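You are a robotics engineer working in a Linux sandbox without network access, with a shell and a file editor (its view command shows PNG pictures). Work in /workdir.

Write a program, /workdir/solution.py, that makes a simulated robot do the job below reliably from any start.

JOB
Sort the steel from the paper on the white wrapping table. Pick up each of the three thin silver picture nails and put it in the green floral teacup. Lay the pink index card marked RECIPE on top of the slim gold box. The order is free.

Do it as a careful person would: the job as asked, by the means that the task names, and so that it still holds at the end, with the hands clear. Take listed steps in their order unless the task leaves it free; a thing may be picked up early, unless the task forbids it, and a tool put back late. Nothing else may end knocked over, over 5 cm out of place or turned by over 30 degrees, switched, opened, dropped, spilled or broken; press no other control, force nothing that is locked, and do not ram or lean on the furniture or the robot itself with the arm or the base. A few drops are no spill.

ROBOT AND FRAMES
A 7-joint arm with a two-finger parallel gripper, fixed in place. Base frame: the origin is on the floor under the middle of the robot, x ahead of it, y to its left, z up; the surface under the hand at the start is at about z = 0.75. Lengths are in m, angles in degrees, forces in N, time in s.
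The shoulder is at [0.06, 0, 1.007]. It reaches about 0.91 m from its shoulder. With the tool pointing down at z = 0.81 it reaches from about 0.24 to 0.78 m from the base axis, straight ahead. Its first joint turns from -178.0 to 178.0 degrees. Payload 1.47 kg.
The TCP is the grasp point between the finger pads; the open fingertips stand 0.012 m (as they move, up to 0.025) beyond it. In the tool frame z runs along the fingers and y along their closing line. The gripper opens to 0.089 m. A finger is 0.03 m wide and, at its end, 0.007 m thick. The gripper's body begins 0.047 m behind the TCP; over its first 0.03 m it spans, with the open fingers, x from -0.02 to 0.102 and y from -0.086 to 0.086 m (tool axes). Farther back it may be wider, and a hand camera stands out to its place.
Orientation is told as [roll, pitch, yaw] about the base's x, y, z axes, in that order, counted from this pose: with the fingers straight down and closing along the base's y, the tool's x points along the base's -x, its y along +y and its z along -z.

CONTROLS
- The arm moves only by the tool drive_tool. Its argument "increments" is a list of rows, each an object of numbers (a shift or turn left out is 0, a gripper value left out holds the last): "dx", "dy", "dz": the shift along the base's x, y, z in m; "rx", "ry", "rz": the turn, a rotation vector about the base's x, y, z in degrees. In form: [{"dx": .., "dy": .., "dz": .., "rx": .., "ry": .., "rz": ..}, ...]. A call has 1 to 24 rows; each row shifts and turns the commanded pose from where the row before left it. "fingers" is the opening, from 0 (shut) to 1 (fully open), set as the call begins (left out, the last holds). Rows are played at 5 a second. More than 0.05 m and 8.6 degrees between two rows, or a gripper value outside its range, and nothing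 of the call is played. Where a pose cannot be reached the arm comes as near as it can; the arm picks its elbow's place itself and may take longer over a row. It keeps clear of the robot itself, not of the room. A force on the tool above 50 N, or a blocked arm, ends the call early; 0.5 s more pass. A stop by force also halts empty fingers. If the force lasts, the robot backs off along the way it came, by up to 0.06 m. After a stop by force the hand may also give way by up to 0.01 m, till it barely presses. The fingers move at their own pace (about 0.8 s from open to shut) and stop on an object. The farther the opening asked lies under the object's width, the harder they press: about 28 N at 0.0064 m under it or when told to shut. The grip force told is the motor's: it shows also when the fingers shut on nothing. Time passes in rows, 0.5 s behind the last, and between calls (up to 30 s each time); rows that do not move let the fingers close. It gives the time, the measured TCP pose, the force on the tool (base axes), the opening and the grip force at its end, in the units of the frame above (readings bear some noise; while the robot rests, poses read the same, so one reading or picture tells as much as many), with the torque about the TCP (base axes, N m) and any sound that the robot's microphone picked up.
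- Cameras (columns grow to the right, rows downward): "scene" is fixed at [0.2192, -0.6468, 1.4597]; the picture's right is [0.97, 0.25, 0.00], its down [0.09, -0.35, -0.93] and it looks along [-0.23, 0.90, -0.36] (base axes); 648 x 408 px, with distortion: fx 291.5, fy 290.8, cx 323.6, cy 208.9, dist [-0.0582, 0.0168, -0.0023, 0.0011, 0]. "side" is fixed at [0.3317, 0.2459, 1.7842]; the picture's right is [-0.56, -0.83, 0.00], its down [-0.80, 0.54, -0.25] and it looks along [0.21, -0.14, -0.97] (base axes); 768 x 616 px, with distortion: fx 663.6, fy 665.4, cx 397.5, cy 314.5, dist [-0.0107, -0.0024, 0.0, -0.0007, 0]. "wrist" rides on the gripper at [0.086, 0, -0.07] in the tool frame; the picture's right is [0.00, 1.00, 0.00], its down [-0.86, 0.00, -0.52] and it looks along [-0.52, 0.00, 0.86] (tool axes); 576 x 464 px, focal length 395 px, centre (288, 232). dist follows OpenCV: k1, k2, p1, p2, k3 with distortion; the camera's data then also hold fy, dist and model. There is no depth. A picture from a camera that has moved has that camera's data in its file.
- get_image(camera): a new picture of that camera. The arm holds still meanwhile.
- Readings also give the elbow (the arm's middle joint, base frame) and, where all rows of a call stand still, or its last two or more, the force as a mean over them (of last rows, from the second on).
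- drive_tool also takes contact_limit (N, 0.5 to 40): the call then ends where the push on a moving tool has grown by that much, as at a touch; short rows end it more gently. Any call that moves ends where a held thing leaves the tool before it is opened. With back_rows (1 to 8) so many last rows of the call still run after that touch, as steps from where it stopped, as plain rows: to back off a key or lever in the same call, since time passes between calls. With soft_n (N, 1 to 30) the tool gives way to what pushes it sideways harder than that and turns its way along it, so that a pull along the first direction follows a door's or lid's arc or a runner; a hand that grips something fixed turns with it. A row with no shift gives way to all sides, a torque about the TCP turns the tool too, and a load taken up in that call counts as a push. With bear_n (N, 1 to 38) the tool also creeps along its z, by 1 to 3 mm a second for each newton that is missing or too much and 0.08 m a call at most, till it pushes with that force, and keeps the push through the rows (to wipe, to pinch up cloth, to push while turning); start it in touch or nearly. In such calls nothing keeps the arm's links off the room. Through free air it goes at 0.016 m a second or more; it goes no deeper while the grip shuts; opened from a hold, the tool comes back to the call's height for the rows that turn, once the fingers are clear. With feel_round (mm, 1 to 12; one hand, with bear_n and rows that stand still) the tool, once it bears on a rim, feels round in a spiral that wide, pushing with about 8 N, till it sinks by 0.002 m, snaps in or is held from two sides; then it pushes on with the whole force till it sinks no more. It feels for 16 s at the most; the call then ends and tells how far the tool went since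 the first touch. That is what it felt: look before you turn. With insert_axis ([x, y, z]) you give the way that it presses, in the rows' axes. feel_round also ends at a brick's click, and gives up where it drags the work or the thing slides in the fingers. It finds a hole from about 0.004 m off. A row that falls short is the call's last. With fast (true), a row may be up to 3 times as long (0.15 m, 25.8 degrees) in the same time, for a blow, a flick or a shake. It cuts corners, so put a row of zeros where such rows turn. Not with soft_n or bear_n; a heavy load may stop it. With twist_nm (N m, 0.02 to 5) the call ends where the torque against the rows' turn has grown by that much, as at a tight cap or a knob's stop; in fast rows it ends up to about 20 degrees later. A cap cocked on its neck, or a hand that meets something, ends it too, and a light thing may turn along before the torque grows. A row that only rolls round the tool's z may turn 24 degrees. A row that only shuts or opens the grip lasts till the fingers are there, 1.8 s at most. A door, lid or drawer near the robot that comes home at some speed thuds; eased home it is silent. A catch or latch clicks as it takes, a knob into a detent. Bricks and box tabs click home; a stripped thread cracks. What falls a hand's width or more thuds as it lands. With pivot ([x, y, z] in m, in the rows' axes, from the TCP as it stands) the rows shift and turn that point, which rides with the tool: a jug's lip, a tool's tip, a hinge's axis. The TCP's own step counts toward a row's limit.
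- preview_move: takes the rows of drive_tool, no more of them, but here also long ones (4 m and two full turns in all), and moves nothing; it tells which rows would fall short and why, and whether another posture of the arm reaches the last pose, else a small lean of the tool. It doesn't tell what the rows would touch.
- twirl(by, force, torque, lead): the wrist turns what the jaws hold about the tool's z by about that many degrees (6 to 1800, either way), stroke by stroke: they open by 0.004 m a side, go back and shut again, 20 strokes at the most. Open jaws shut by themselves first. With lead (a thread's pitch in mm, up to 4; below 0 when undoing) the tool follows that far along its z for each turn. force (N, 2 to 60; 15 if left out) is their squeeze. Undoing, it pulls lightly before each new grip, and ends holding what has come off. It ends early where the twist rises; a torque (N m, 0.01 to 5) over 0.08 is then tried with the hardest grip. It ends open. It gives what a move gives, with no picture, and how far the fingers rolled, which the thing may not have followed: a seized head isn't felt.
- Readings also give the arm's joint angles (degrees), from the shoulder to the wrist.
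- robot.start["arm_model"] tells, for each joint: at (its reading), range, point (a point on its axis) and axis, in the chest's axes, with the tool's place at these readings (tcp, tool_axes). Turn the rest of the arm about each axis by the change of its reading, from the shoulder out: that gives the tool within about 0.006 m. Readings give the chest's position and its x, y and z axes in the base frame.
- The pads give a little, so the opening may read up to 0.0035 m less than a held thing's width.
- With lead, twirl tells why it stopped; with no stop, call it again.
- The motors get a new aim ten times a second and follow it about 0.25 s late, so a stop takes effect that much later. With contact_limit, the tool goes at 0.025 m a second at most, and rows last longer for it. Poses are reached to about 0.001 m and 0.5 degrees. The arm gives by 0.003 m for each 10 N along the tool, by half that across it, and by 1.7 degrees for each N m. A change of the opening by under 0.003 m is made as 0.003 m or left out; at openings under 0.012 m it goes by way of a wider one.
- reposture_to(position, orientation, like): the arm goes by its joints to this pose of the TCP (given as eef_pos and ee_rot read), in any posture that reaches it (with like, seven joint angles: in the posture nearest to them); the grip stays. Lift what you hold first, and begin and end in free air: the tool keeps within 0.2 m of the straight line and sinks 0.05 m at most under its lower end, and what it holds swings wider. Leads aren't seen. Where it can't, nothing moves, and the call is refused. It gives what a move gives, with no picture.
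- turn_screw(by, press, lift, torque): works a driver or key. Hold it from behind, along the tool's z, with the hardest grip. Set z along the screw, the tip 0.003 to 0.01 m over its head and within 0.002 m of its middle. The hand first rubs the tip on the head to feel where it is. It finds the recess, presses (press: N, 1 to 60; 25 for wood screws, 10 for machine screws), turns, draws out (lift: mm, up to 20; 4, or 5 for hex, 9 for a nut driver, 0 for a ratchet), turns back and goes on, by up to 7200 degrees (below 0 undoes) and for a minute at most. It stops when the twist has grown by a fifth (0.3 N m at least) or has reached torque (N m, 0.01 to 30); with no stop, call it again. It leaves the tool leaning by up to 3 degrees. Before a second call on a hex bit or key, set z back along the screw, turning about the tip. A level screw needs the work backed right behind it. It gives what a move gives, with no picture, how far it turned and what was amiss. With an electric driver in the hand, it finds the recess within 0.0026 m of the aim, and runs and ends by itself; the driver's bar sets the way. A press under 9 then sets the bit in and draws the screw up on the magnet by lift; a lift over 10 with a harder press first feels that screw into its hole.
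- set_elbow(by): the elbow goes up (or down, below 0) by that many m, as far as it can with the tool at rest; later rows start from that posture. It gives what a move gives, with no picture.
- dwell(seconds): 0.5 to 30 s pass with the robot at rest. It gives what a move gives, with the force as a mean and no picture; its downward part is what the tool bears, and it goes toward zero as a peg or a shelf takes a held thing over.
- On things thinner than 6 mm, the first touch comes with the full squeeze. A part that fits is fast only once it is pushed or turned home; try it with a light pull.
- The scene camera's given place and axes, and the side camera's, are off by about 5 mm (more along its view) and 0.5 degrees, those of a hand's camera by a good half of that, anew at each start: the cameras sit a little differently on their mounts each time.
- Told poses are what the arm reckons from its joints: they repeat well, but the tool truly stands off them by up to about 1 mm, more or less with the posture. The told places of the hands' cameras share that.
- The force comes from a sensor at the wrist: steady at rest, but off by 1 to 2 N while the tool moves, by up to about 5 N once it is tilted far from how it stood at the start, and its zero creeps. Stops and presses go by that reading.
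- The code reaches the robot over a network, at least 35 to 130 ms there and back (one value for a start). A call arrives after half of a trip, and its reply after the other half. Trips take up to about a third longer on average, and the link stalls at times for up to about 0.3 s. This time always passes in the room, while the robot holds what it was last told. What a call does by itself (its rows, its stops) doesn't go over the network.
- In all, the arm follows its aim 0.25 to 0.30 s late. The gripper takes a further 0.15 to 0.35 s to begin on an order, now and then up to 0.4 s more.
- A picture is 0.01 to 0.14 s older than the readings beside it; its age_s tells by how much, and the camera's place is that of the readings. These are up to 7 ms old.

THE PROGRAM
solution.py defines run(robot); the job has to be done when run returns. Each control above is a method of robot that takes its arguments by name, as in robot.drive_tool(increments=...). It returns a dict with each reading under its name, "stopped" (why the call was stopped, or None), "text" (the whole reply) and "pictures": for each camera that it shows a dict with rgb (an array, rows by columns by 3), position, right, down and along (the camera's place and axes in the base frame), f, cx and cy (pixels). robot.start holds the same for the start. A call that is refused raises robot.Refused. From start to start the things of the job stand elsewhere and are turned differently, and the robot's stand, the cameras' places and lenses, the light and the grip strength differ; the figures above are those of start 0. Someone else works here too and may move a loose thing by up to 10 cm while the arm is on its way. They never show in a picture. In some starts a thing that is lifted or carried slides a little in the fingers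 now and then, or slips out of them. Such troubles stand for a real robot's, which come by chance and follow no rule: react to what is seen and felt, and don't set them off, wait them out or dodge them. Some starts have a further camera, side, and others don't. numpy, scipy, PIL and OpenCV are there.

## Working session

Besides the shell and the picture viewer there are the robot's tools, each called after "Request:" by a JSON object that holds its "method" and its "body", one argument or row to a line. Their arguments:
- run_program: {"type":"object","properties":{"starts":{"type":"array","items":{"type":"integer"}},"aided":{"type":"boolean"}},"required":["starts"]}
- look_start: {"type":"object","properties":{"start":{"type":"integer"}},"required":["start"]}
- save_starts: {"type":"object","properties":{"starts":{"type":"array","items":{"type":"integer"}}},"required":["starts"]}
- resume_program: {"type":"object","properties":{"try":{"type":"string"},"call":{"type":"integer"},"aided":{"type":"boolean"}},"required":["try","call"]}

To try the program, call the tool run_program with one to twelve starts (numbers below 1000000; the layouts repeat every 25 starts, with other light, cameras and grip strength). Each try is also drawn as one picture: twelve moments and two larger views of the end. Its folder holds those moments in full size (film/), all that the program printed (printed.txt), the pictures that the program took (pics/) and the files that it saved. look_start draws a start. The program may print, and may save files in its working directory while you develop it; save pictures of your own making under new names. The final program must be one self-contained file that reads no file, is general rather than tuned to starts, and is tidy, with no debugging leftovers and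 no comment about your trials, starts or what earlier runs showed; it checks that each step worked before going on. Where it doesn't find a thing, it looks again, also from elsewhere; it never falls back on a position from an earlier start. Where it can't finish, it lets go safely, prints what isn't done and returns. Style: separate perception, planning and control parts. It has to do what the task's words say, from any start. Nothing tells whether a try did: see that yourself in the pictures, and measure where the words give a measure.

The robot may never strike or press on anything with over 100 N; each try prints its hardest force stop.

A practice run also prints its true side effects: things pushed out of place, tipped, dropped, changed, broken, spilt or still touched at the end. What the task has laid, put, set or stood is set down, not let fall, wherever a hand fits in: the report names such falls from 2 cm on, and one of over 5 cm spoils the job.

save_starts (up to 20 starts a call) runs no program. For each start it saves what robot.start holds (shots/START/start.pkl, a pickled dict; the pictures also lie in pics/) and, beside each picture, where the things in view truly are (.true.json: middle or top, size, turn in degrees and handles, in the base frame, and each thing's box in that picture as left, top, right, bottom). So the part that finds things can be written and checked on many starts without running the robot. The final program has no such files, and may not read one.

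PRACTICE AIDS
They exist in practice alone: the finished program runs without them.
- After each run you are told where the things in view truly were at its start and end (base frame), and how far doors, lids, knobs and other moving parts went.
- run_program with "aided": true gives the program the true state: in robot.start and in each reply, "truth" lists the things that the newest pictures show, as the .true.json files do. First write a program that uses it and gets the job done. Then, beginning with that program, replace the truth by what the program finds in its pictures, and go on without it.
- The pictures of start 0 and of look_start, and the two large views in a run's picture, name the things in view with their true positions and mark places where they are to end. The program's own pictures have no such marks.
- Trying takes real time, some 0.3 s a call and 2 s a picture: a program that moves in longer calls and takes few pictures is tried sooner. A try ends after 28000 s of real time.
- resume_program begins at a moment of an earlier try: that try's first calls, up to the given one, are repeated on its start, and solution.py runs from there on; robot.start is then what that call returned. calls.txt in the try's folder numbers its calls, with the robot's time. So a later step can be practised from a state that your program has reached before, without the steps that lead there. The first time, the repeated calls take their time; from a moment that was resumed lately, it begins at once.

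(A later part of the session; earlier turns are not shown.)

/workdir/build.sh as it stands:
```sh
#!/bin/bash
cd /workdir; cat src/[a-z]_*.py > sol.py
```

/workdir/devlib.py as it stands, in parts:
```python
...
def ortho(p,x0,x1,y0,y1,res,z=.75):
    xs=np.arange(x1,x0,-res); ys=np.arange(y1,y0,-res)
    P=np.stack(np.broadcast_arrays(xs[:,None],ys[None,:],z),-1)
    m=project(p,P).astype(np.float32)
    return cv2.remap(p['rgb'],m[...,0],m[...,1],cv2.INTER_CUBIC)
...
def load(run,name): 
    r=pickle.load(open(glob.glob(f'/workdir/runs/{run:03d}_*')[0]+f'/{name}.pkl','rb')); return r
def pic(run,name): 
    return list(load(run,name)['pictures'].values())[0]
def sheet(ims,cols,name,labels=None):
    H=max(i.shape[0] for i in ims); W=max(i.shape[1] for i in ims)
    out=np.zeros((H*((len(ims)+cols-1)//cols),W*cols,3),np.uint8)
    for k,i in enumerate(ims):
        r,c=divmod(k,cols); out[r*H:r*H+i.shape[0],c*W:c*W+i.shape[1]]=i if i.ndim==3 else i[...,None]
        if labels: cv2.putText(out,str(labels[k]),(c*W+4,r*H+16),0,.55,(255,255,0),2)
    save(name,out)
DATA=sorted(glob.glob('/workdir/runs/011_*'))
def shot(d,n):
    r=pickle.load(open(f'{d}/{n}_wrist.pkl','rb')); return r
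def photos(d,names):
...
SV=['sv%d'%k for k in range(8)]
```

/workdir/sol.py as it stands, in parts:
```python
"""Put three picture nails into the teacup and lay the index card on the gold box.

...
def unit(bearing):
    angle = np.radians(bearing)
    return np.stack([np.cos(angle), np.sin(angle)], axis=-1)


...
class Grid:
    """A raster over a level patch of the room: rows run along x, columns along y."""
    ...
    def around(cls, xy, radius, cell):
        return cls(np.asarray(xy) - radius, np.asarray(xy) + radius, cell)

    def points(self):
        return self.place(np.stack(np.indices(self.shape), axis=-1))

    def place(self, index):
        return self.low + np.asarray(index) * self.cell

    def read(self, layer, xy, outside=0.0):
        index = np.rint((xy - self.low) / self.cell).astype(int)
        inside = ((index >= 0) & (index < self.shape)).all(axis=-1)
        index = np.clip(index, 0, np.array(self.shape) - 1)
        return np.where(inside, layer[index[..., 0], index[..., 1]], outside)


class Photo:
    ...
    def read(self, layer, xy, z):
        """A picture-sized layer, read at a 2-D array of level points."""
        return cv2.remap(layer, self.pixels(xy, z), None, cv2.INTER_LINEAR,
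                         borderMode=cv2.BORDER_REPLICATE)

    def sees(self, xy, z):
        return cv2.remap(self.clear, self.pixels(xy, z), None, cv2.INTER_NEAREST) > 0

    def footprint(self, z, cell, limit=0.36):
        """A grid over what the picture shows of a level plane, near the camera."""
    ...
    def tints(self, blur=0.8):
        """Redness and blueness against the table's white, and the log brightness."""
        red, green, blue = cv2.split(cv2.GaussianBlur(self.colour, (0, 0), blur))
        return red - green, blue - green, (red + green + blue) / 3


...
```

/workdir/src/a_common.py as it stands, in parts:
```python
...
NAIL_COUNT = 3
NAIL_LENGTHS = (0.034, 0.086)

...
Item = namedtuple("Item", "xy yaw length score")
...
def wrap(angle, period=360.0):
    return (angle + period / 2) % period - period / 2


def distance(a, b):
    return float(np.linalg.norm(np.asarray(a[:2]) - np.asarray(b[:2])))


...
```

View /workdir/view/a.png

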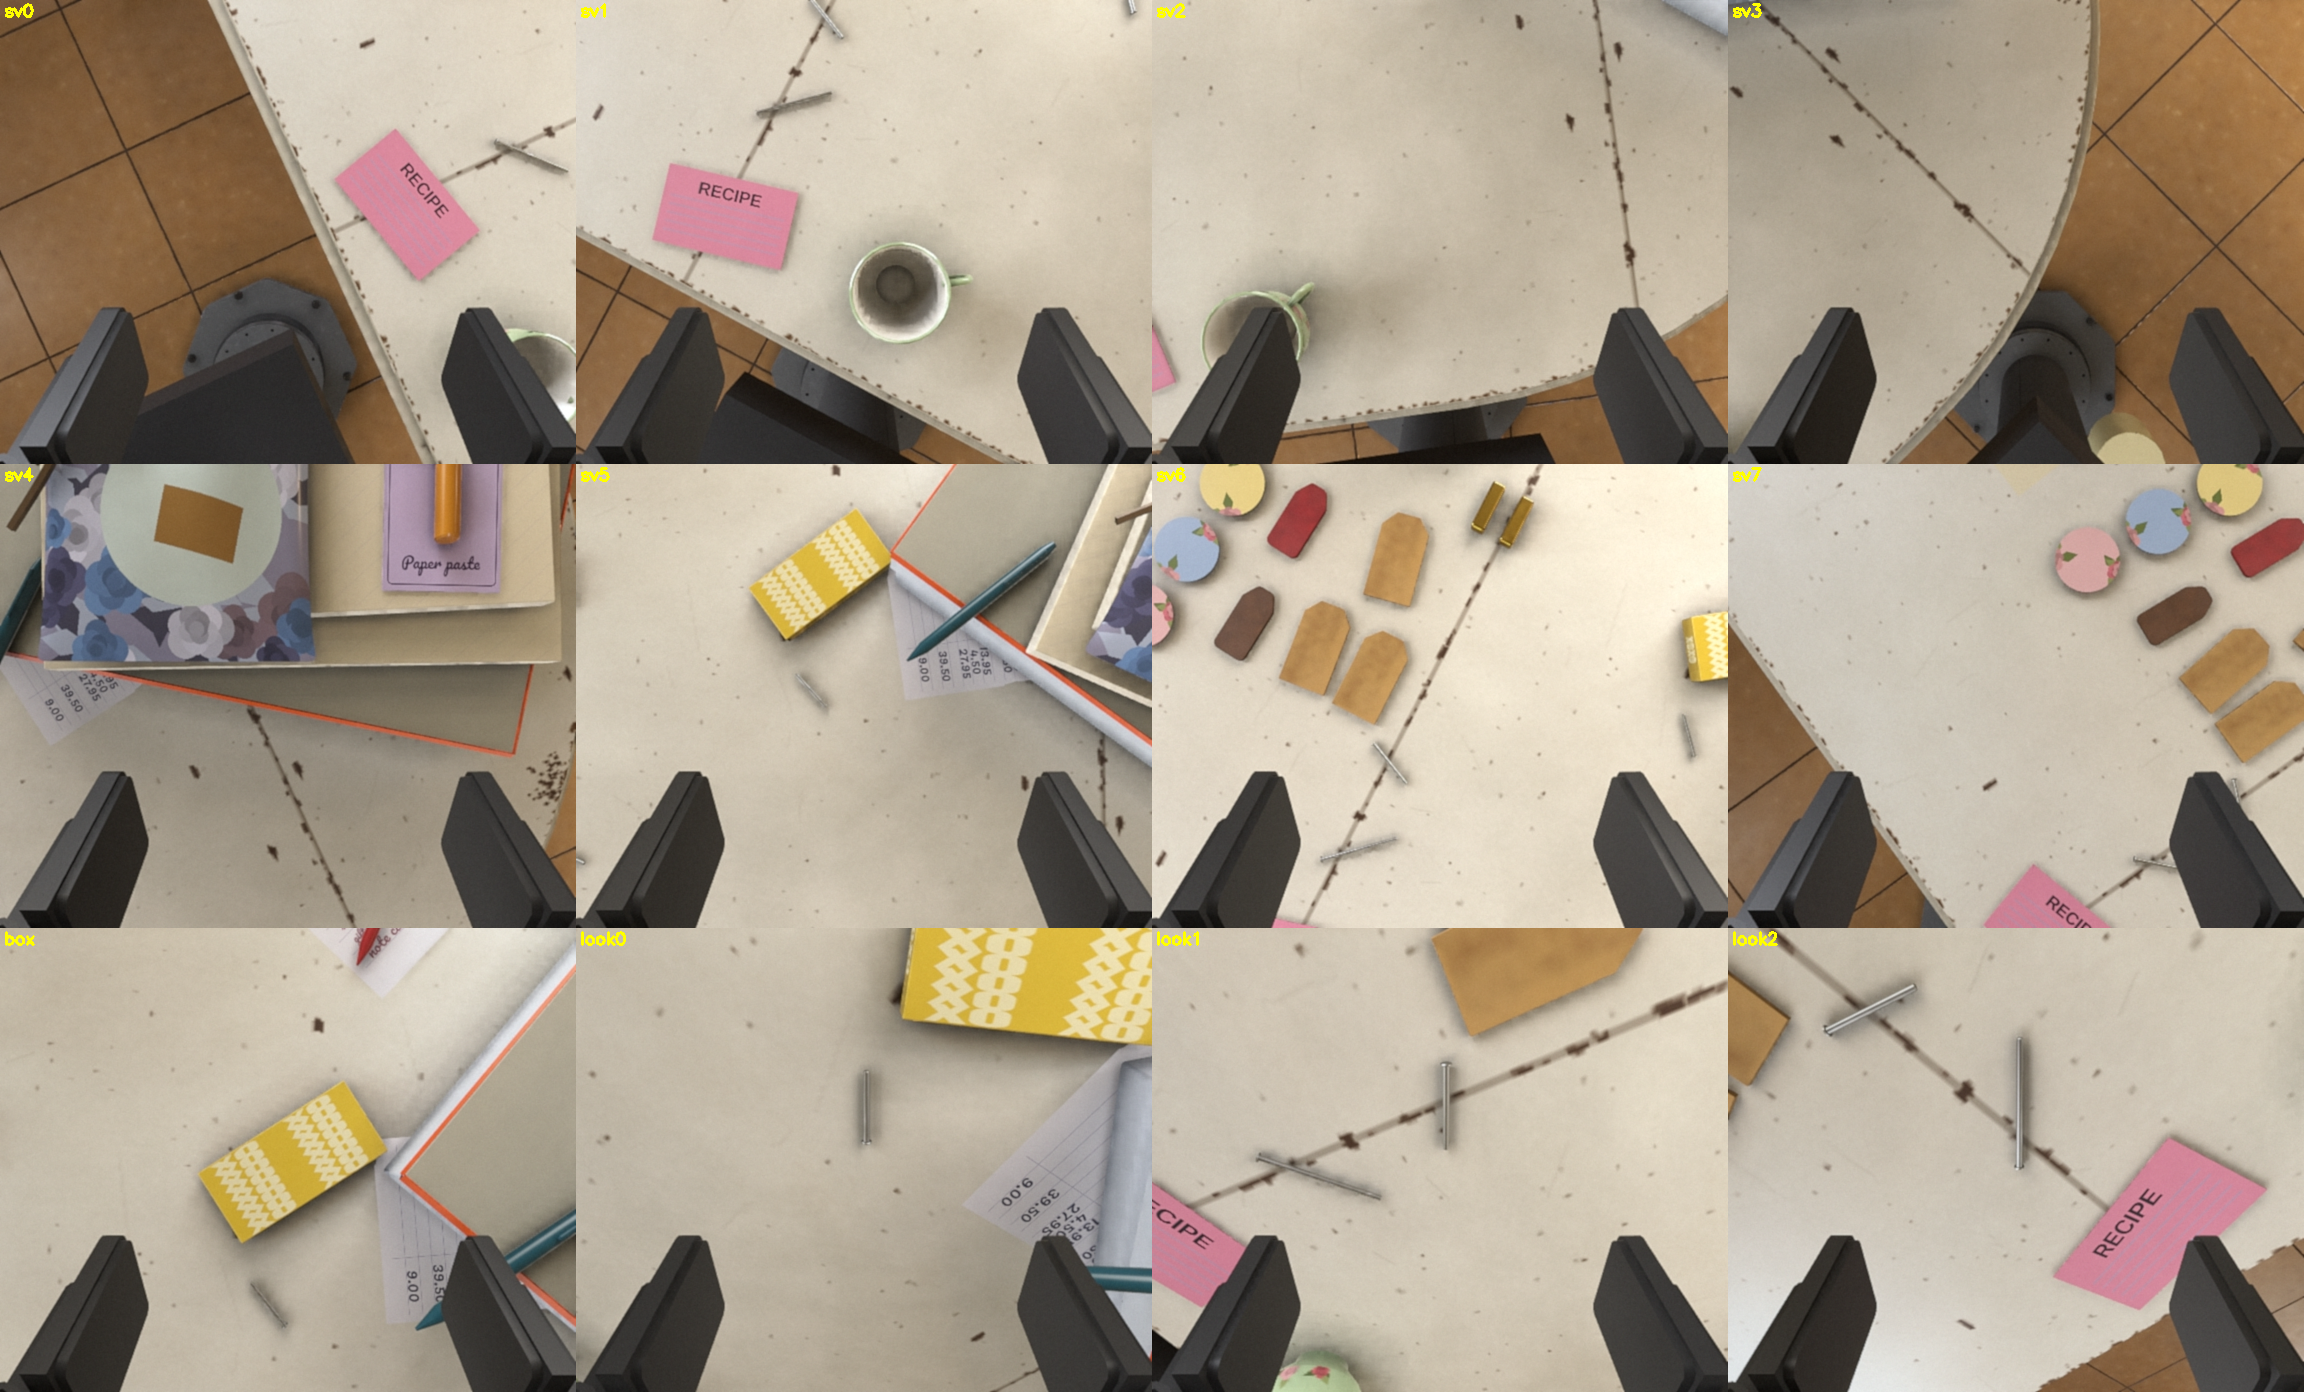

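```bash
cd /workdir && ./build.sh && cat > v2.py <<'E'
from devlib import *
import sol
from scipy import ndimage
def steel(p,grid):
    pts=grid.points()
    col=p.read(p.colour,pts,.752)
    k=int(.012/grid.cell)*2+1
    b8=np.clip(col*50-40,0,255).astype(np.uint8)
    bg=np.stack([cv2.GaussianBlur((cv2.medianBlur(b8[...,c],k).astype(np.float32)+40.5)/50,(0,0),3) for c in range(3)],-1)
    d=bg-col
    return col,d
ims=[]
for d in DATA:
    ps=photos(d,SV)
    seen={}
    for p in ps:
        for t in p.truth:
            if t['name']=='picture nail':
                xy=np.array(t['centre'][:2])
                e=xy+np.array([[-1],[0],[1]])*sol.unit(t['yaw'])*t['size'][0]/2
                if p.sees(e[None],.752).all(): seen.setdefault(t['size'][0],(p,xy))
    for L,(p,xy) in sorted(seen.items()):
        g=sol.Grid.around(xy,.05,.0008)
        col,dd=steel(p,g)
        rgb=p.read(p.rgb,g.points(),.752)
        s=dd[...,0]-(dd[...,2]-dd[...,0])/.65
        s=cv2.GaussianBlur(s,(0,0),1)
        f=lambda a:np.repeat(np.clip(128-a*250,0,255).astype(np.uint8)[...,None],3,-1)
        ims.append(cv2.resize(np.hstack([rgb,f(s)]),None,fx=1.5,fy=1.5))
sheet(ims,6,'view/a.png')
print(len(ims))
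E
python v2.py
```

```text
30
```

View /workdir/view/a.png

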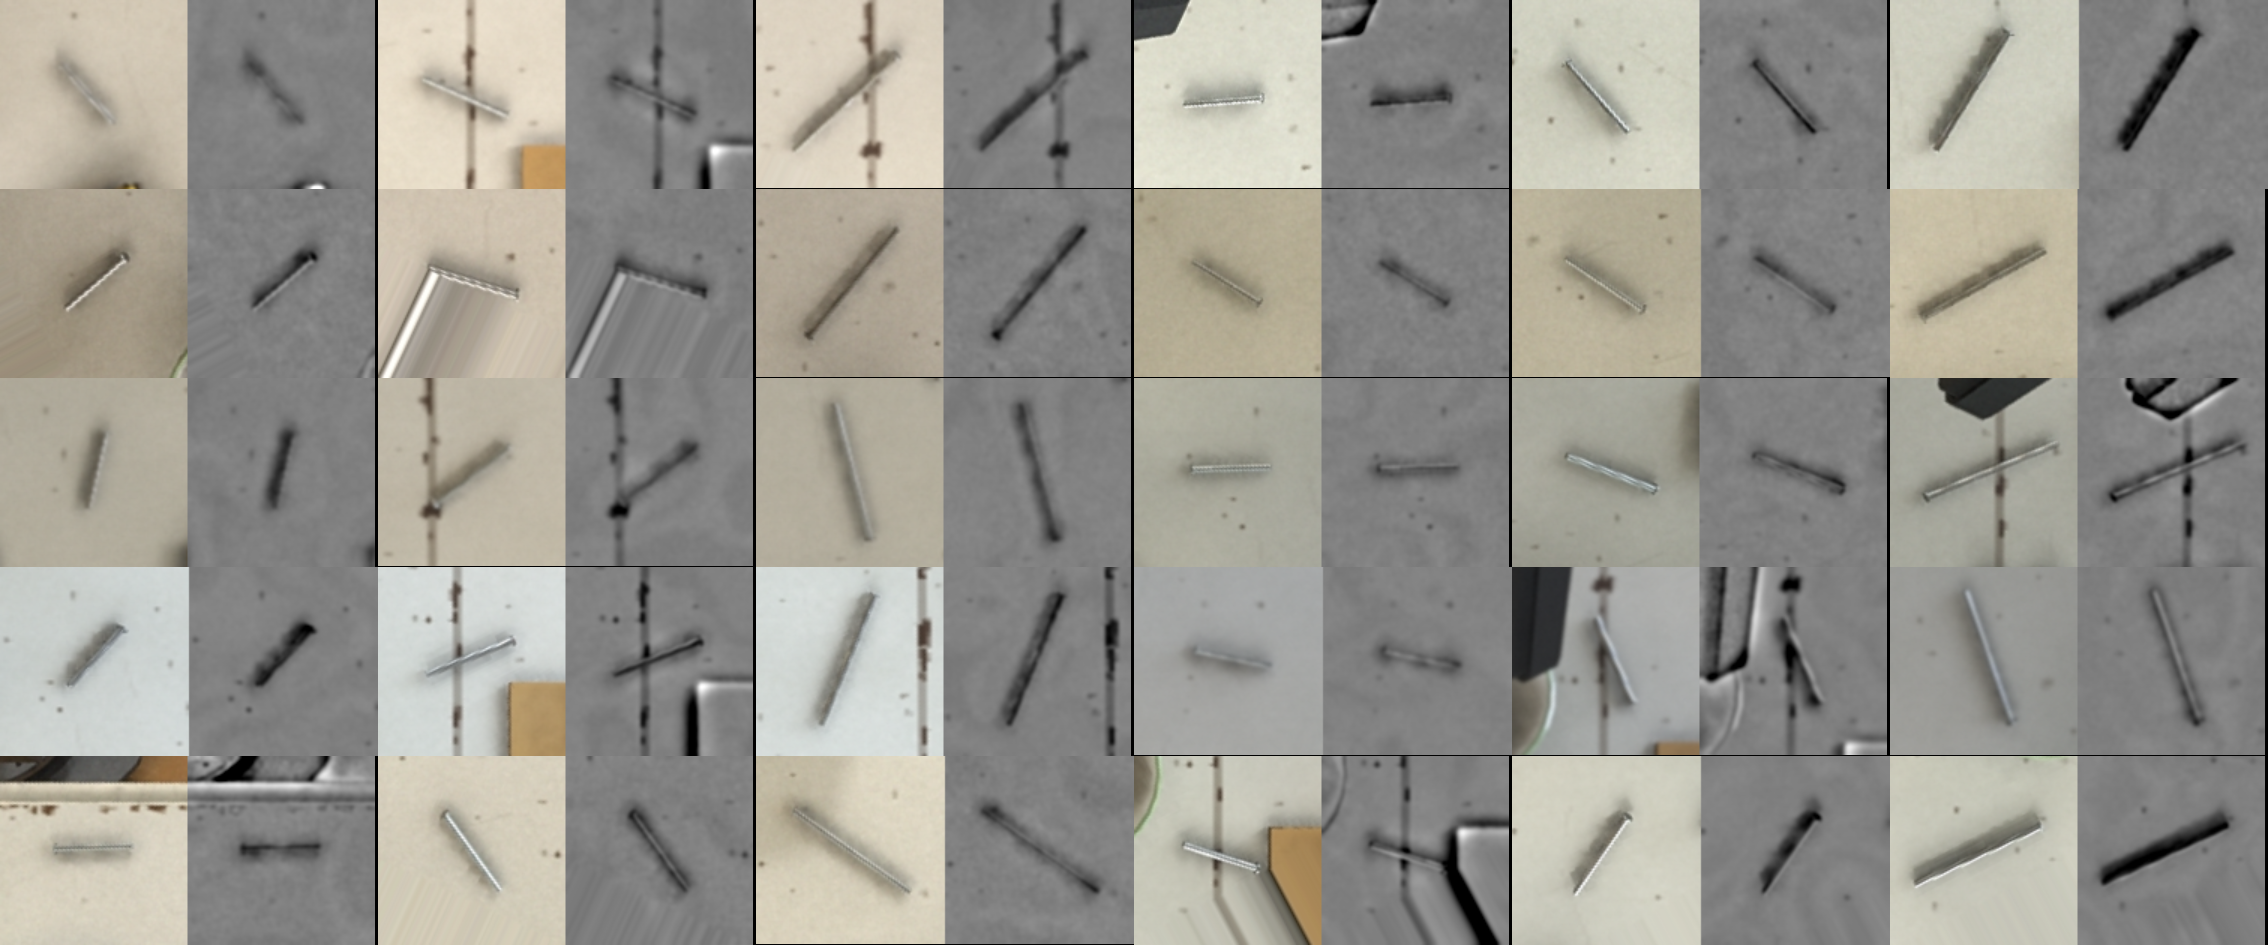

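```bash
cd /workdir && cat > v3.py <<'E'
from devlib import *
import sol
np.set_printoptions(linewidth=200,precision=2,suppress=True)
def prof(p,xy,yaw,L):
    u=np.linspace(-L/2,L/2,41); v=np.arange(-12,12.1,1)*.001
    pts=xy+u[:,None,None]*sol.unit(yaw)+v[None,:,None]*sol.unit(yaw+90)
    if not p.sees(pts,.752).all(): return None
    c=p.read(p.colour,pts,.752)
    c=np.median(c,0); c=c-(c[:3].mean(0)+c[-3:].mean(0))/2
    return c.mean(1), c[:,2]-c[:,0]
for d in DATA:
    ps=photos(d,SV+['look0','look1','look2'])
    for p in ps:
        for t in p.truth:
            if t['name']=='picture nail':
                r=prof(p,np.array(t['centre'][:2]),t['yaw'],t['size'][0]*.9)
                if r and 'sv' in p.name: print(p.name,t['size'][0],'light sum %.2f min %.2f max %.2f | B-R sum %.2f max %.3f'%(r[0].sum(),r[0].min(),r[0].max(),r[1].sum(),r[1].max()))
    box=[t for p in ps for t in p.truth if t['name']=='slim gold box'][0]['centre']
    for p in ps[:8]:
        for x in (.3,.45):
            r=prof(p,np.array([x+box[0]-.745,box[1]+.257]),0,.04)
            if r: print('   seam',p.name,'light sum %.2f min %.2f max %.2f | B-R sum %.2f min %.3f'%(r[0].sum(),r[0].min(),r[0].max(),r[1].sum(),r[1].min())); break
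E
python v3.py | head -120
```

```text
25sv0 0.075 light sum -4.38 min -0.59 max 0.03 | B-R sum -0.48 max 0.022
25sv1 0.075 light sum -3.94 min -0.51 max 0.06 | B-R sum -0.31 max 0.026
25sv5 0.042 light sum -1.96 min -0.20 max 0.07 | B-R sum 0.30 max 0.064
25sv6 0.05 light sum -2.20 min -0.27 max 0.06 | B-R sum 0.35 max 0.073
25sv6 0.042 light sum -2.78 min -0.37 max 0.09 | B-R sum 0.19 max 0.034
25sv6 0.075 light sum -2.74 min -0.39 max 0.04 | B-R sum 0.18 max 0.059
   seam 25sv0 light sum -0.12 min -0.01 max 0.00 | B-R sum -0.06 min -0.019
   seam 25sv1 light sum -0.02 min -0.03 max 0.02 | B-R sum -0.18 min -0.037
   seam 25sv6 light sum -1.44 min -0.34 max 0.01 | B-R sum -0.40 min -0.092
26sv0 0.042 light sum -2.65 min -0.42 max 0.15 | B-R sum 0.27 max 0.054
26sv1 0.042 light sum -2.26 min -0.44 max 0.13 | B-R sum 0.18 max 0.046
26sv2 0.042 light sum -1.87 min -0.42 max 0.07 | B-R sum 0.12 max 0.063
26sv5 0.075 light sum 2.90 min -0.47 max 0.35 | B-R sum 0.38 max 0.044
26sv6 0.05 light sum -1.08 min -0.55 max 0.14 | B-R sum 0.55 max 0.092
26sv6 0.075 light sum -2.31 min -0.57 max 0.11 | B-R sum -0.09 max 0.026
   seam 26sv0 light sum -1.76 min -0.57 max 0.01 | B-R sum -0.47 min -0.154
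   seam 26sv1 light sum -1.40 min -0.51 max 0.02 | B-R sum -0.32 min -0.127
   seam 26sv6 light sum -1.57 min -0.36 max 0.01 | B-R sum -0.40 min -0.087
32sv1 0.042 light sum -2.64 min -0.57 max 0.38 | B-R sum 0.07 max 0.130
32sv1 0.075 light sum -4.44 min -0.66 max 0.02 | B-R sum -0.53 max 0.025
32sv2 0.042 light sum -4.68 min -0.58 max 0.05 | B-R sum -0.45 max 0.036
32sv2 0.075 light sum -4.64 min -0.56 max 0.02 | B-R sum -0.40 max 0.038
32sv5 0.042 light sum -3.84 min -0.47 max 0.03 | B-R sum -0.23 max 0.028
32sv6 0.05 light sum -2.31 min -0.24 max 0.13 | B-R sum 0.15 max 0.067
   seam 32sv0 light sum -1.69 min -0.51 max 0.00 | B-R sum -0.42 min -0.149
   seam 32sv1 light sum -1.84 min -0.50 max 0.01 | B-R sum -0.48 min -0.132
   seam 32sv6 light sum -1.45 min -0.33 max 0.01 | B-R sum -0.40 min -0.077
34sv1 0.05 light sum -2.60 min -0.27 max 0.07 | B-R sum 0.12 max 0.071
34sv1 0.042 light sum -2.97 min -0.34 max 0.01 | B-R sum -0.07 max 0.050
34sv2 0.042 light sum -2.76 min -0.35 max 0.05 | B-R sum 0.10 max 0.093
34sv5 0.075 light sum -4.68 min -0.62 max 0.04 | B-R sum -0.38 max 0.023
34sv6 0.05 light sum -3.62 min -0.43 max 0.02 | B-R sum -0.34 max 0.015
34sv6 0.075 light sum -3.36 min -0.57 max 0.04 | B-R sum -0.15 max 0.079
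   seam 34sv0 light sum 2.41 min -0.32 max 0.35 | B-R sum 0.06 min -0.095
   seam 34sv1 light sum -1.15 min -0.18 max 0.18 | B-R sum -0.18 min -0.043
   seam 34sv6 light sum -1.68 min -0.44 max 0.01 | B-R sum -0.46 min -0.122
39sv0 0.05 light sum -3.91 min -0.46 max 0.02 | B-R sum -0.28 max 0.044
39sv1 0.05 light sum -3.81 min -0.42 max 0.03 | B-R sum -0.17 max 0.025
39sv5 0.042 light sum -3.73 min -0.54 max 0.02 | B-R sum -0.03 max 0.058
39sv5 0.075 light sum -2.91 min -0.36 max 0.02 | B-R sum 0.23 max 0.079
39sv6 0.05 light sum -3.03 min -0.32 max 0.02 | B-R sum 0.16 max 0.060
39sv6 0.042 light sum -3.25 min -0.35 max 0.01 | B-R sum -0.24 max 0.014
39sv6 0.075 light sum -2.58 min -0.30 max 0.01 | B-R sum 0.35 max 0.088
   seam 39sv0 light sum -1.69 min -0.51 max 0.01 | B-R sum -0.39 min -0.129
   seam 39sv1 light sum -1.74 min -0.48 max 0.00 | B-R sum -0.45 min -0.130
   seam 39sv6 light sum -1.74 min -0.41 max 0.00 | B-R sum -0.46 min -0.110
43sv4 0.05 light sum -1.85 min -0.25 max 0.06 | B-R sum 0.39 max 0.117
43sv4 0.042 light sum -1.83 min -0.26 max 0.03 | B-R sum 0.24 max 0.077
43sv5 0.05 light sum -3.26 min -0.47 max 0.03 | B-R sum -0.22 max 0.011
43sv5 0.042 light sum -2.86 min -0.59 max 0.05 | B-R sum -0.23 max 0.011
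43sv5 0.075 light sum -2.20 min -0.53 max 0.05 | B-R sum 0.08 max 0.045
   seam 43sv1 light sum -2.05 min -0.60 max 0.01 | B-R sum -0.52 min -0.167
   seam 43sv2 light sum -1.75 min -0.47 max 0.01 | B-R sum -0.47 min -0.117
   seam 43sv3 light sum -1.73 min -0.42 max 0.03 | B-R sum -0.36 min -0.097
44sv5 0.042 light sum -4.04 min -0.56 max 0.07 | B-R sum -0.06 max 0.061
44sv6 0.05 light sum -2.60 min -0.51 max 0.03 | B-R sum 0.21 max 0.034
44sv6 0.042 light sum -3.42 min -0.59 max 0.05 | B-R sum -0.20 max 0.030
44sv6 0.075 light sum -3.69 min -0.60 max 0.08 | B-R sum -0.26 max 0.035
44sv7 0.05 light sum -3.20 min -0.61 max 0.01 | B-R sum 0.12 max 0.043
   seam 44sv0 light sum -1.78 min -0.53 max 0.01 | B-R sum -0.48 min -0.132
   seam 44sv1 light sum -1.68 min -0.46 max 0.01 | B-R sum -0.32 min -0.089
   seam 44sv6 light sum -1.73 min -0.47 max 0.01 | B-R sum -0.43 min -0.108
   seam 44sv7 light sum -1.77 min -0.48 max 0.01 | B-R sum -0.43 min -0.114
45sv0 0.075 light sum -2.71 min -0.35 max 0.08 | B-R sum 0.04 max 0.077
45sv1 0.075 light sum -2.79 min -0.42 max 0.17 | B-R sum 0.00 max 0.076
45sv6 0.05 light sum -3.74 min -0.51 max 0.14 | B-R sum -0.16 max 0.054
45sv7 0.05 light sum -2.81 min -0.41 max 0.15 | B-R sum -0.17 max 0.056
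45sv7 0.042 light sum -2.47 min -0.28 max 0.01 | B-R sum -0.02 max 0.032
   seam 45sv0 light sum -1.52 min -0.36 max 0.00 | B-R sum -0.36 min -0.078
   seam 45sv7 light sum -1.71 min -0.44 max 0.00 | B-R sum -0.38 min -0.088
46sv0 0.05 light sum -2.62 min -0.30 max 0.20 | B-R sum 0.43 max 0.134
46sv0 0.042 light sum -3.21 min -0.42 max 0.02 | B-R sum 0.12 max 0.048
46sv1 0.05 light sum -3.49 min -0.44 max 0.02 | B-R sum 0.03 max 0.122
46sv1 0.075 light sum -3.68 min -0.41 max 0.03 | B-R sum 0.02 max 0.058
46sv2 0.075 light sum -3.38 min -0.44 max 0.03 | B-R sum 0.19 max 0.114
46sv6 0.05 light sum -4.04 min -0.51 max 0.02 | B-R sum -0.57 max 0.042
   seam 46sv0 light sum -1.74 min -0.51 max 0.00 | B-R sum -0.46 min -0.135
   seam 46sv1 light sum -1.69 min -0.48 max 0.01 | B-R sum -0.36 min -0.114
   seam 46sv7 light sum -1.72 min -0.51 max 0.01 | B-R sum -0.46 min -0.150
48sv1 0.05 light sum -3.32 min -0.55 max 0.18 | B-R sum -0.16 max 0.059
48sv1 0.075 light sum -4.86 min -0.64 max 0.08 | B-R sum -0.08 max 0.062
48sv2 0.05 light sum 1.71 min -0.63 max 0.31 | B-R sum 0.12 max 0.035
48sv5 0.05 light sum -2.54 min -0.52 max 0.11 | B-R sum 0.08 max 0.062
48sv6 0.042 light sum 0.15 min -0.21 max 0.26 | B-R sum 0.30 max 0.044
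48sv6 0.075 light sum -3.27 min -0.52 max 0.23 | B-R sum 0.04 max 0.054
   seam 48sv0 light sum -1.75 min -0.57 max 0.01 | B-R sum -0.38 min -0.135
   seam 48sv1 light sum -1.69 min -0.47 max 0.01 | B-R sum -0.37 min -0.108
   seam 48sv6 light sum -1.56 min -0.36 max 0.01 | B-R sum -0.37 min -0.087
```

```bash
cd /workdir
cat > src/c_nails.py <<'E'


def strip(xy, yaw, along, across):
    """Level points in rows along a direction and columns across it."""
    return xy + along[:, None, None] * unit(yaw) + across[None, :, None] * unit(yaw + 90)


def steel_layer(photo):
    """High on grey steel and its shadow; the top's brown seams and chips cancel out."""
    red, blue, light = photo.tints(1.2)
    return blue - red - 0.26 * light


def ridge_seeds(photo, steel):
    """Places and directions where a short straight ridge of steel stands out."""
    grid = photo.footprint(NAIL_Z, 0.0015)
    points = grid.points()
    flat = cv2.GaussianBlur(photo.read(steel, points, NAIL_Z), (0, 0), 0.8)
    offsets = (np.stack(np.indices((25, 25)), axis=-1) - 12) * grid.cell
    yaws = np.arange(0, 180, 9.0)
    responses = []
    for yaw in yaws:
        kernel = np.exp(-(offsets @ unit(yaw + 90) / grid.cell) ** 2)
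        kernel *= np.abs(offsets @ unit(yaw)) < 0.016
        line = cv2.filter2D(flat, -1, np.float32(kernel / kernel.sum()))
        step = np.rint(unit(yaw + 90) * 0.008 / grid.cell).astype(int)
        responses.append(line - np.maximum(np.roll(line, step, (0, 1)), np.roll(line, -step, (0, 1))))
    best = np.max(responses, axis=0) * photo.sees(points, NAIL_Z)
    peaks = np.argwhere((best == ndimage.maximum_filter(best, 9)) & (best > 0.022))
    return [(grid.place(peak), yaws[np.argmax([r[tuple(peak)] for r in responses])]) for peak in peaks]


def trace_nail(photo, steel, xy, yaw):
    """Follow a ridge to both ends. It is a nail if it is as long as one and lies on the top."""
    along, across = np.arange(-100, 101) * 0.001, np.arange(-11, 12) * 0.001
    core, flanks = np.abs(across) < 0.0035, (across < -0.0075, across > 0.0075)
    for _ in range(3):
        patch = photo.read(steel, strip(xy, yaw, along, across), NAIL_Z)
        ground = np.maximum(*(patch[:, flank].mean(axis=1) for flank in flanks))
        ridge = ndimage.gaussian_filter1d(patch[:, core].mean(axis=1) - ground, 1.5)
        strength = np.median(ridge[np.abs(along) < 0.015])
        gain = np.clip(ridge / max(strength, 0.01), 0, 1) - 0.45
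        first, last = 100 - np.argmax(np.cumsum(gain[100::-1])), 100 + np.argmax(np.cumsum(gain[100:]))
        if last - first < 20:
            return None
        span = slice(first, last + 1)
        weight = np.maximum(patch[span] - ground[span, None] - strength / 3, 0) * (np.abs(across) < 0.007)
        mass = weight.sum(axis=1) + 1e-6
        slope, shift = np.polyfit(along[span], weight @ across / mass, 1, w=np.sqrt(mass))
        middle = along[span].mean()
        xy = xy + middle * unit(yaw) + (shift + slope * middle) * unit(yaw + 90)
        yaw += np.degrees(np.arctan(slope))
    length = along[last] - along[first]
    patch = strip(xy, yaw, np.linspace(-0.5, 0.5, 41) * (length + 0.004), across)
    colour = photo.read(photo.colour, patch, NAIL_Z)
    sides = np.array([np.median(colour[:, flank], axis=(0, 1)) for flank in flanks])
    shank = np.median(colour[:, core], axis=(0, 1))
    info = dict(seen=photo.sees(patch[:, core], NAIL_Z).mean(), tint=np.abs(sides[:, [0, 2]] - sides[:, [1]]).max(),
                step=abs(sides[0].mean() - sides[1].mean()), shank=shank[[0, 2]] - shank[1], dark=shank.mean() - sides.mean(),
                light=sides.mean() - np.percentile(photo.colour[::4, ::4].mean(axis=2), 90), even=np.percentile(ridge[span], 20) / strength)
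    return Item(xy, yaw, length, strength), info
E
sed -i 's/^NAIL_LENGTHS = (0.034, 0.086)/NAIL_LENGTHS = (0.034, 0.086)\nNAIL_Z = TABLE_Z + 0.002/' src/a_common.py; ./build.sh
cat > t_nail.py <<'E'
from devlib import *
import sol,time
np.set_printoptions(linewidth=200,precision=2,suppress=True)
rows=[]
t0=time.time();n=0
for d in DATA:
    ps=photos(d,SV+['box','look0','look1','look2','hover0','hover1','hover2','cup','card'])
    for p in ps:
        st=sol.steel_layer(p); n+=1
        nails=[t for t in p.truth if t['name']=='picture nail']
        got=[]
        for xy,yaw in sol.ridge_seeds(p,st):
            r=sol.trace_nail(p,st,xy,yaw)
            if r is None: continue
            it,info=r
            if any(sol.distance(it.xy,g.xy)<.006 for g in got): continue
            got.append(it)
            m=[t for t in nails if sol.distance(t['centre'],it.xy)<.02]
            rows.append((p.name,it,info,m[0] if m else None))
        for t in nails:
            e=np.array(t['centre'][:2])+np.array([[-1],[0],[1]])*sol.unit(t['yaw'])*t['size'][0]/2
            if p.sees(e[None],.752).all() and not any(sol.distance(t['centre'],g.xy)<.02 for g in got): print('MISS',p.name,t['centre'],t['size'][0])
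print((time.time()-t0)/n)
pickle.dump([(a,tuple(b),c,d) for a,b,c,d in rows],open('view/nails.pkl','wb'))
T=[r for r in rows if r[3] and r[2]['seen']==1]
print(len(T),len(rows))
for k in ('tint','step','dark','light','even','shank'):
    print(k,np.percentile([r[2][k] for r in T],[0,2,10,50,90,98,100],axis=0).T)
print('score',np.percentile([r[1].score for r in T],[0,2,10,50,90,98,100])*100)
E=np.array([[(r[1].xy-r[3]['centre'][:2])@sol.unit(r[3]['yaw'])*1e3,(r[1].xy-r[3]['centre'][:2])@sol.unit(r[3]['yaw']+90)*1e3,sol.wrap(r[1].yaw-r[3]['yaw'],180),(r[1].length-r[3]['size'][0])*1e3] for r in T])
print(np.percentile(E,[0,2,10,50,90,98,100],axis=0).T)
for r,e in zip(T,E):
    if abs(e[0])>6 or abs(e[1])>6 or abs(e[2])>5 or abs(e[3])>8: print(r[0],r[3]['size'][0],e)
E
python t_nail.py
```

```text
MISS 34hover0 [0.363, 0.059, 0.752] 0.042
0.23095840797191713
145 3802
tint [0.   0.01 0.01 0.01 0.03 0.04 0.04]
step [0.   0.   0.01 0.05 0.14 0.18 0.26]
dark [-0.64 -0.57 -0.45 -0.23 -0.14 -0.06 -0.  ]
light [-0.27 -0.23 -0.19 -0.12 -0.05  0.    0.02]
even [0.36 0.65 0.78 0.9  0.96 0.98 1.41]
shank [[-0.04 -0.04 -0.02 -0.01  0.01  0.02  0.04]
 [-0.06 -0.03 -0.02  0.01  0.03  0.04  0.05]]
score [ 0.89  2.1   4.63  7.04  9.41 11.28 12.25]
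[[-17.78  -7.36  -3.21  -0.26   3.25   6.85  18.96]
 [-16.67  -8.16  -3.96  -0.87   2.63   3.94  15.25]
 [-71.75  -6.71  -1.78   0.01   1.35   2.99  69.25]
 [-40.   -18.6    0.     2.     5.6   24.32 150.  ]]
25box 0.042 [-6.11 -1.94 -0.29  0.  ]
26sv2 0.042 [ 6.33 -4.25 -1.59  3.  ]
26sv5 0.075 [ 0.72 -8.93 -0.27 -2.  ]
26box 0.075 [ 2.11 -8.11  0.37 -1.  ]
26look2 0.075 [-0.97 -6.29  0.79  1.  ]
26hover0 0.042 [ -7.98   1.58  -4.7  -10.  ]
34sv0 0.05 [ 18.96   0.46   0.84 -28.  ]
43sv3 0.042 [ -7.28   0.24   2.84 -18.  ]
43hover2 0.075 [ 6.15  0.03 -2.11 11.  ]
43hover2 0.075 [-17.78   1.03  -1.86 -40.  ]
44look0 0.05 [  1.05 -16.67  69.25 150.  ]
44hover2 0.075 [-3.18 -1.31  0.89  8.  ]
45sv7 0.05 [ 10.89  -2.91 -11.44 -12.  ]
45look0 0.075 [-11.27  -6.49   0.76 -23.  ]
46sv6 0.05 [ 5.32  3.93 -6.07 -7.  ]
46hover0 0.042 [ 6.76 -0.48  4.41 -9.  ]
48sv2 0.05 [ 2.04 -8.49  0.15  0.  ]
48box 0.05 [ 6.14 -2.99 -0.2   0.  ]
48look2 0.042 [  7.55   3.82 -71.75 144.  ]
48look2 0.042 [  3.91  15.25 -71.61 122.  ]
```

```bash
cd /workdir && cat > t_nail2.py <<'E'
from devlib import *
import sol
np.set_printoptions(linewidth=200,precision=2,suppress=True)
rows=pickle.load(open('view/nails.pkl','rb'))
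def ok(it,i): return i['seen']==1 and i['tint']<.06 and i['step']<.3 and np.abs(i['shank']).max()<.08 and i['light']>-.5 and i['even']>.5 and .03<it[2]<.09 and it[3]>.028
ims=[];lab=[]
D={d[-2:]:d for d in DATA}
for name,it,i,t in rows:
    if t and 'hover' in name and i['seen']==1: print(name,t['size'][0],np.round((it[0]-t['centre'][:2])@sol.unit(t['yaw']+90)*1e3,1),np.round((it[0]-t['centre'][:2])@sol.unit(t['yaw'])*1e3,1),round(it[2],3),ok(it,i))
    if (t is None and ok(it,i)) or (t and i['seen']==1 and not ok(it,i)):
        p=shot(D[name[:2]],name[2:])['pictures']['wrist']
        im=ortho(p,it[0][0]-.06,it[0][0]+.06,it[0][1]-.06,it[0][1]+.06,.0007)
        e=[(int((it[0][1]+.06-q[1])/.0007),int((it[0][0]+.06-q[0])/.0007)) for q in (it[0]+s*sol.unit(it[1])*it[2]/2 for s in (1,-1))]
        for q in e: cv2.circle(im,q,4,(255,0,0) if t is None else (0,0,255),1)
        ims.append(im); lab.append(name+' %.3f %.2f'%(it[3],i['light']))
print(len(ims))
sheet(ims[:120],12,'view/a.png',lab)
E
python t_nail2.py
```

```text
25hover1 0.05 1.6 -0.2 0.051 True
25hover2 0.075 -4.0 -3.2 0.079 True
26hover0 0.042 1.6 -8.0 0.032 True
26hover1 0.05 -3.1 -0.2 0.051 True
32hover0 0.042 0.6 -0.2 0.043 True
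32hover2 0.075 -1.3 -0.5 0.078 True
34hover1 0.05 -1.2 -2.6 0.05 True
39hover0 0.042 -0.9 -1.6 0.046 True
39hover1 0.05 -4.0 -3.6 0.053 True
43hover0 0.042 -0.1 3.5 0.049 True
43hover2 0.075 0.0 6.2 0.086 False
43hover2 0.075 1.0 -17.8 0.035 True
44hover1 0.05 2.5 1.6 0.054 True
44hover2 0.075 -1.3 -3.2 0.083 True
45hover0 0.042 3.0 0.3 0.045 True
45hover1 0.05 -1.6 -2.3 0.051 True
45hover2 0.075 -3.2 -1.5 0.076 True
46hover0 0.042 -0.5 6.8 0.033 True
46hover1 0.05 3.3 -1.1 0.058 True
48hover0 0.042 3.4 -4.3 0.042 True
48hover1 0.05 -5.4 1.5 0.051 True
11
```

View /workdir/view/a.png

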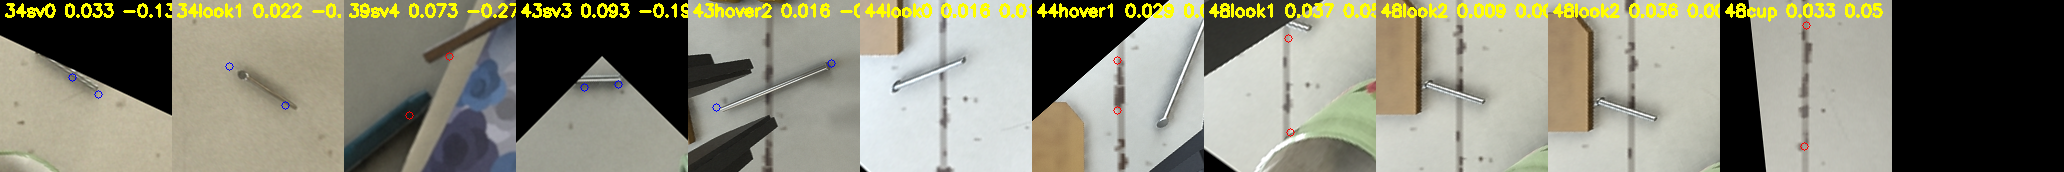

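```bash
cd /workdir && ls runs/010_start6/ && cat > v4.py <<'E'
from devlib import *
import os
fs=sorted(glob.glob('runs/010_start6/*_wrist.pkl'))
names=[os.path.basename(f)[:-10] for f in fs if any(k in f for k in ('held','overcup','incup','cupend'))]
ims=[pic(10,n+'_wrist')['rgb'] for n in names]
sheet(ims,4,'view/a.png',names)
E
python v4.py; cat exp_5.py
```

```text
calls.txt
cup_wrist.pkl
cupend_wrist.pkl
film
film.png
held0_wrist.pkl
held1_wrist.pkl
held2_wrist.pkl
hover0_wrist.pkl
hover1_wrist.pkl
hover2_wrist.pkl
incup0_wrist.pkl
incup1_wrist.pkl
incup2_wrist.pkl
nail0_wrist.pkl
nail1_wrist.pkl
nail2_wrist.pkl
overcup0_wrist.pkl
overcup1_wrist.pkl
overcup2_scene.pkl
overcup2_wrist.pkl
pics
printed.txt
solution.py
sv0_wrist.pkl
sv1_wrist.pkl
sv2_wrist.pkl
sv3_wrist.pkl
sv4_wrist.pkl
sv5_wrist.pkl
sv6_wrist.pkl
sv7_wrist.pkl
def down(h): return rpy(0,0,h+180)   # camera toward heading h
def U(h): return np.array([np.cos(np.radians(h)),np.sin(np.radians(h)),0])
def lean(R,t): return R@Rot.from_euler('y',t,degrees=True).as_matrix()   # fingers swing toward camera side
CAM=np.array([.086,0,-.07])
def view(xy,h,head,t=31.2):
    R=lean(down(head),t); return np.r_[xy[:2],.75+h]-R@CAM,R
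def run(robot):
    a=A(robot); K=Kin(robot.start)
    def T(name,cam='side'):
        r=robot.get_image(camera=cam); t=[t for t in r['truth'] if t['name']==name]
        print('   TRUE',[(x['centre'],x.get('yaw'),x.get('tilt'),x['size'][0]) for x in t]); return t
    def rep(p,R):
        az=np.degrees(np.arctan2(p[1],p[0]-.06)); hd=np.degrees(np.arctan2(R[1,0],R[0,0]))
        q,e=K.ik(np.array(p),R,np.radians([az,0,0,90,0,90,-((hd-az+180)%360-180)]),w3=.1)
        a.last=robot.reposture_to(position=list(map(float,p)),orientation=list(map(float,torpy(R))),like=list(np.degrees(q))); a.show('rep')
    k=0; az=np.degrees(np.arctan2(a.p[1],a.p[0]-.06)); rep(a.p,down(az))
    for r,azs in ((.33,(70,30,-10,-50)),(.62,(-20,5,30,55))):
        for az in azs:
            p,R=view(U(az)*r+[.06,0,0],.38,az)
            a.go(p,R)
            a.pic('sv%d'%k); k+=1
    cup=np.array(T('floral teacup')[0]['centre']); caz=np.degrees(np.arctan2(cup[1],cup[0]-.06))
    a.go(*view(cup,.22,caz)); a.pic('cup')
    a.go([cup[0],cup[1],.86],down(caz),fingers=0)
    for d in (0,.012,.018,.024):
        a.go(np.r_[cup[:2],.85]+U(caz+90)*d,down(caz)); a.go(a.p*[1,1,0]+[0,0,.77],contact_limit=1.5,step=.005,tag='probe %.3f'%d); a.go(a.p*[1,1,0]+[0,0,.85])
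    T('floral teacup')
    for i,n in enumerate(sorted(T('picture nail'),key=lambda t:t['size'][0])):
        c=np.array(n['centre']); az=np.degrees(np.arctan2(c[1],c[0]-.06)); hd=az+(n['yaw']-az+90)%180-90
        a.go(*view(c,.20,hd),fingers=1); r=a.pic('nail%d'%i)
        n=[t for t in r['truth'] if t['name']=='picture nail' and t['size'][0]==n['size'][0]][0]; c=np.array(n['centre']); hd=az+(n['yaw']-az+90)%180-90
        long=n['size'][0]>.06; g=c+U(hd)*(.019 if long else 0)
        a.go([g[0],g[1],.80],down(hd),fingers=.25); a.pic('hover%d'%i)
        a.go([g[0],g[1],.765],down(hd),contact_limit=3,step=.005)
        a.grip(0); a.go(a.p+[0,0,.04]); a.pic('held%d'%i); a.go(a.p*[1,1,0]+[0,0,.87])
        cup=np.array(T('floral teacup')[0]['centre'])
        if not long:
            a.go([cup[0],cup[1],.86],down(caz)); a.pic('overcup%d'%i)
            a.go([cup[0],cup[1],.755+.016+.025],down(caz),contact_limit=2,step=.005)
        else:
            R=lean(down(caz+80),45); mid=R@[-.019,0,.023]; p=np.r_[cup[:2],.755+.036]+U(caz+80)*.004-mid
            a.go(p+[0,0,.06],R); a.pic('overcup%d'%i,('wrist','scene'))
            a.go(p,R,contact_limit=2,step=.005)
        T('picture nail'); a.pic('incup%d'%i); a.grip(.17); a.go(a.p+[0,0,.08]); T('picture nail')
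    a.go(*view(cup,.2,caz),fingers=1); a.pic('cupend'); T('floral teacup')
    t=T('index card')[0]; c=np.array(t['centre']); hd=60+(t['yaw']-60+90)%180-90
    a.go([c[0],c[1],.8],down(hd)); t=T('index card')[0]; c=np.array(t['centre']); hd=60+(t['yaw']-60+90)%180-90
    a.go([c[0],c[1],.78],down(hd)); a.go([c[0],c[1],.755],down(hd),contact_limit=3,step=.005); a.go(a.p+[0,0,.0005])
    for d in (60,-100):
        a.last=robot.drive_tool(increments=[dict(rz=d/12)]*12); a.show('turn %d'%d); T('index card')
    a.last=robot.drive_tool(increments=[dict(rz=5)]*4);T('index card')
    a.go(a.p+[0,0,.05])
```

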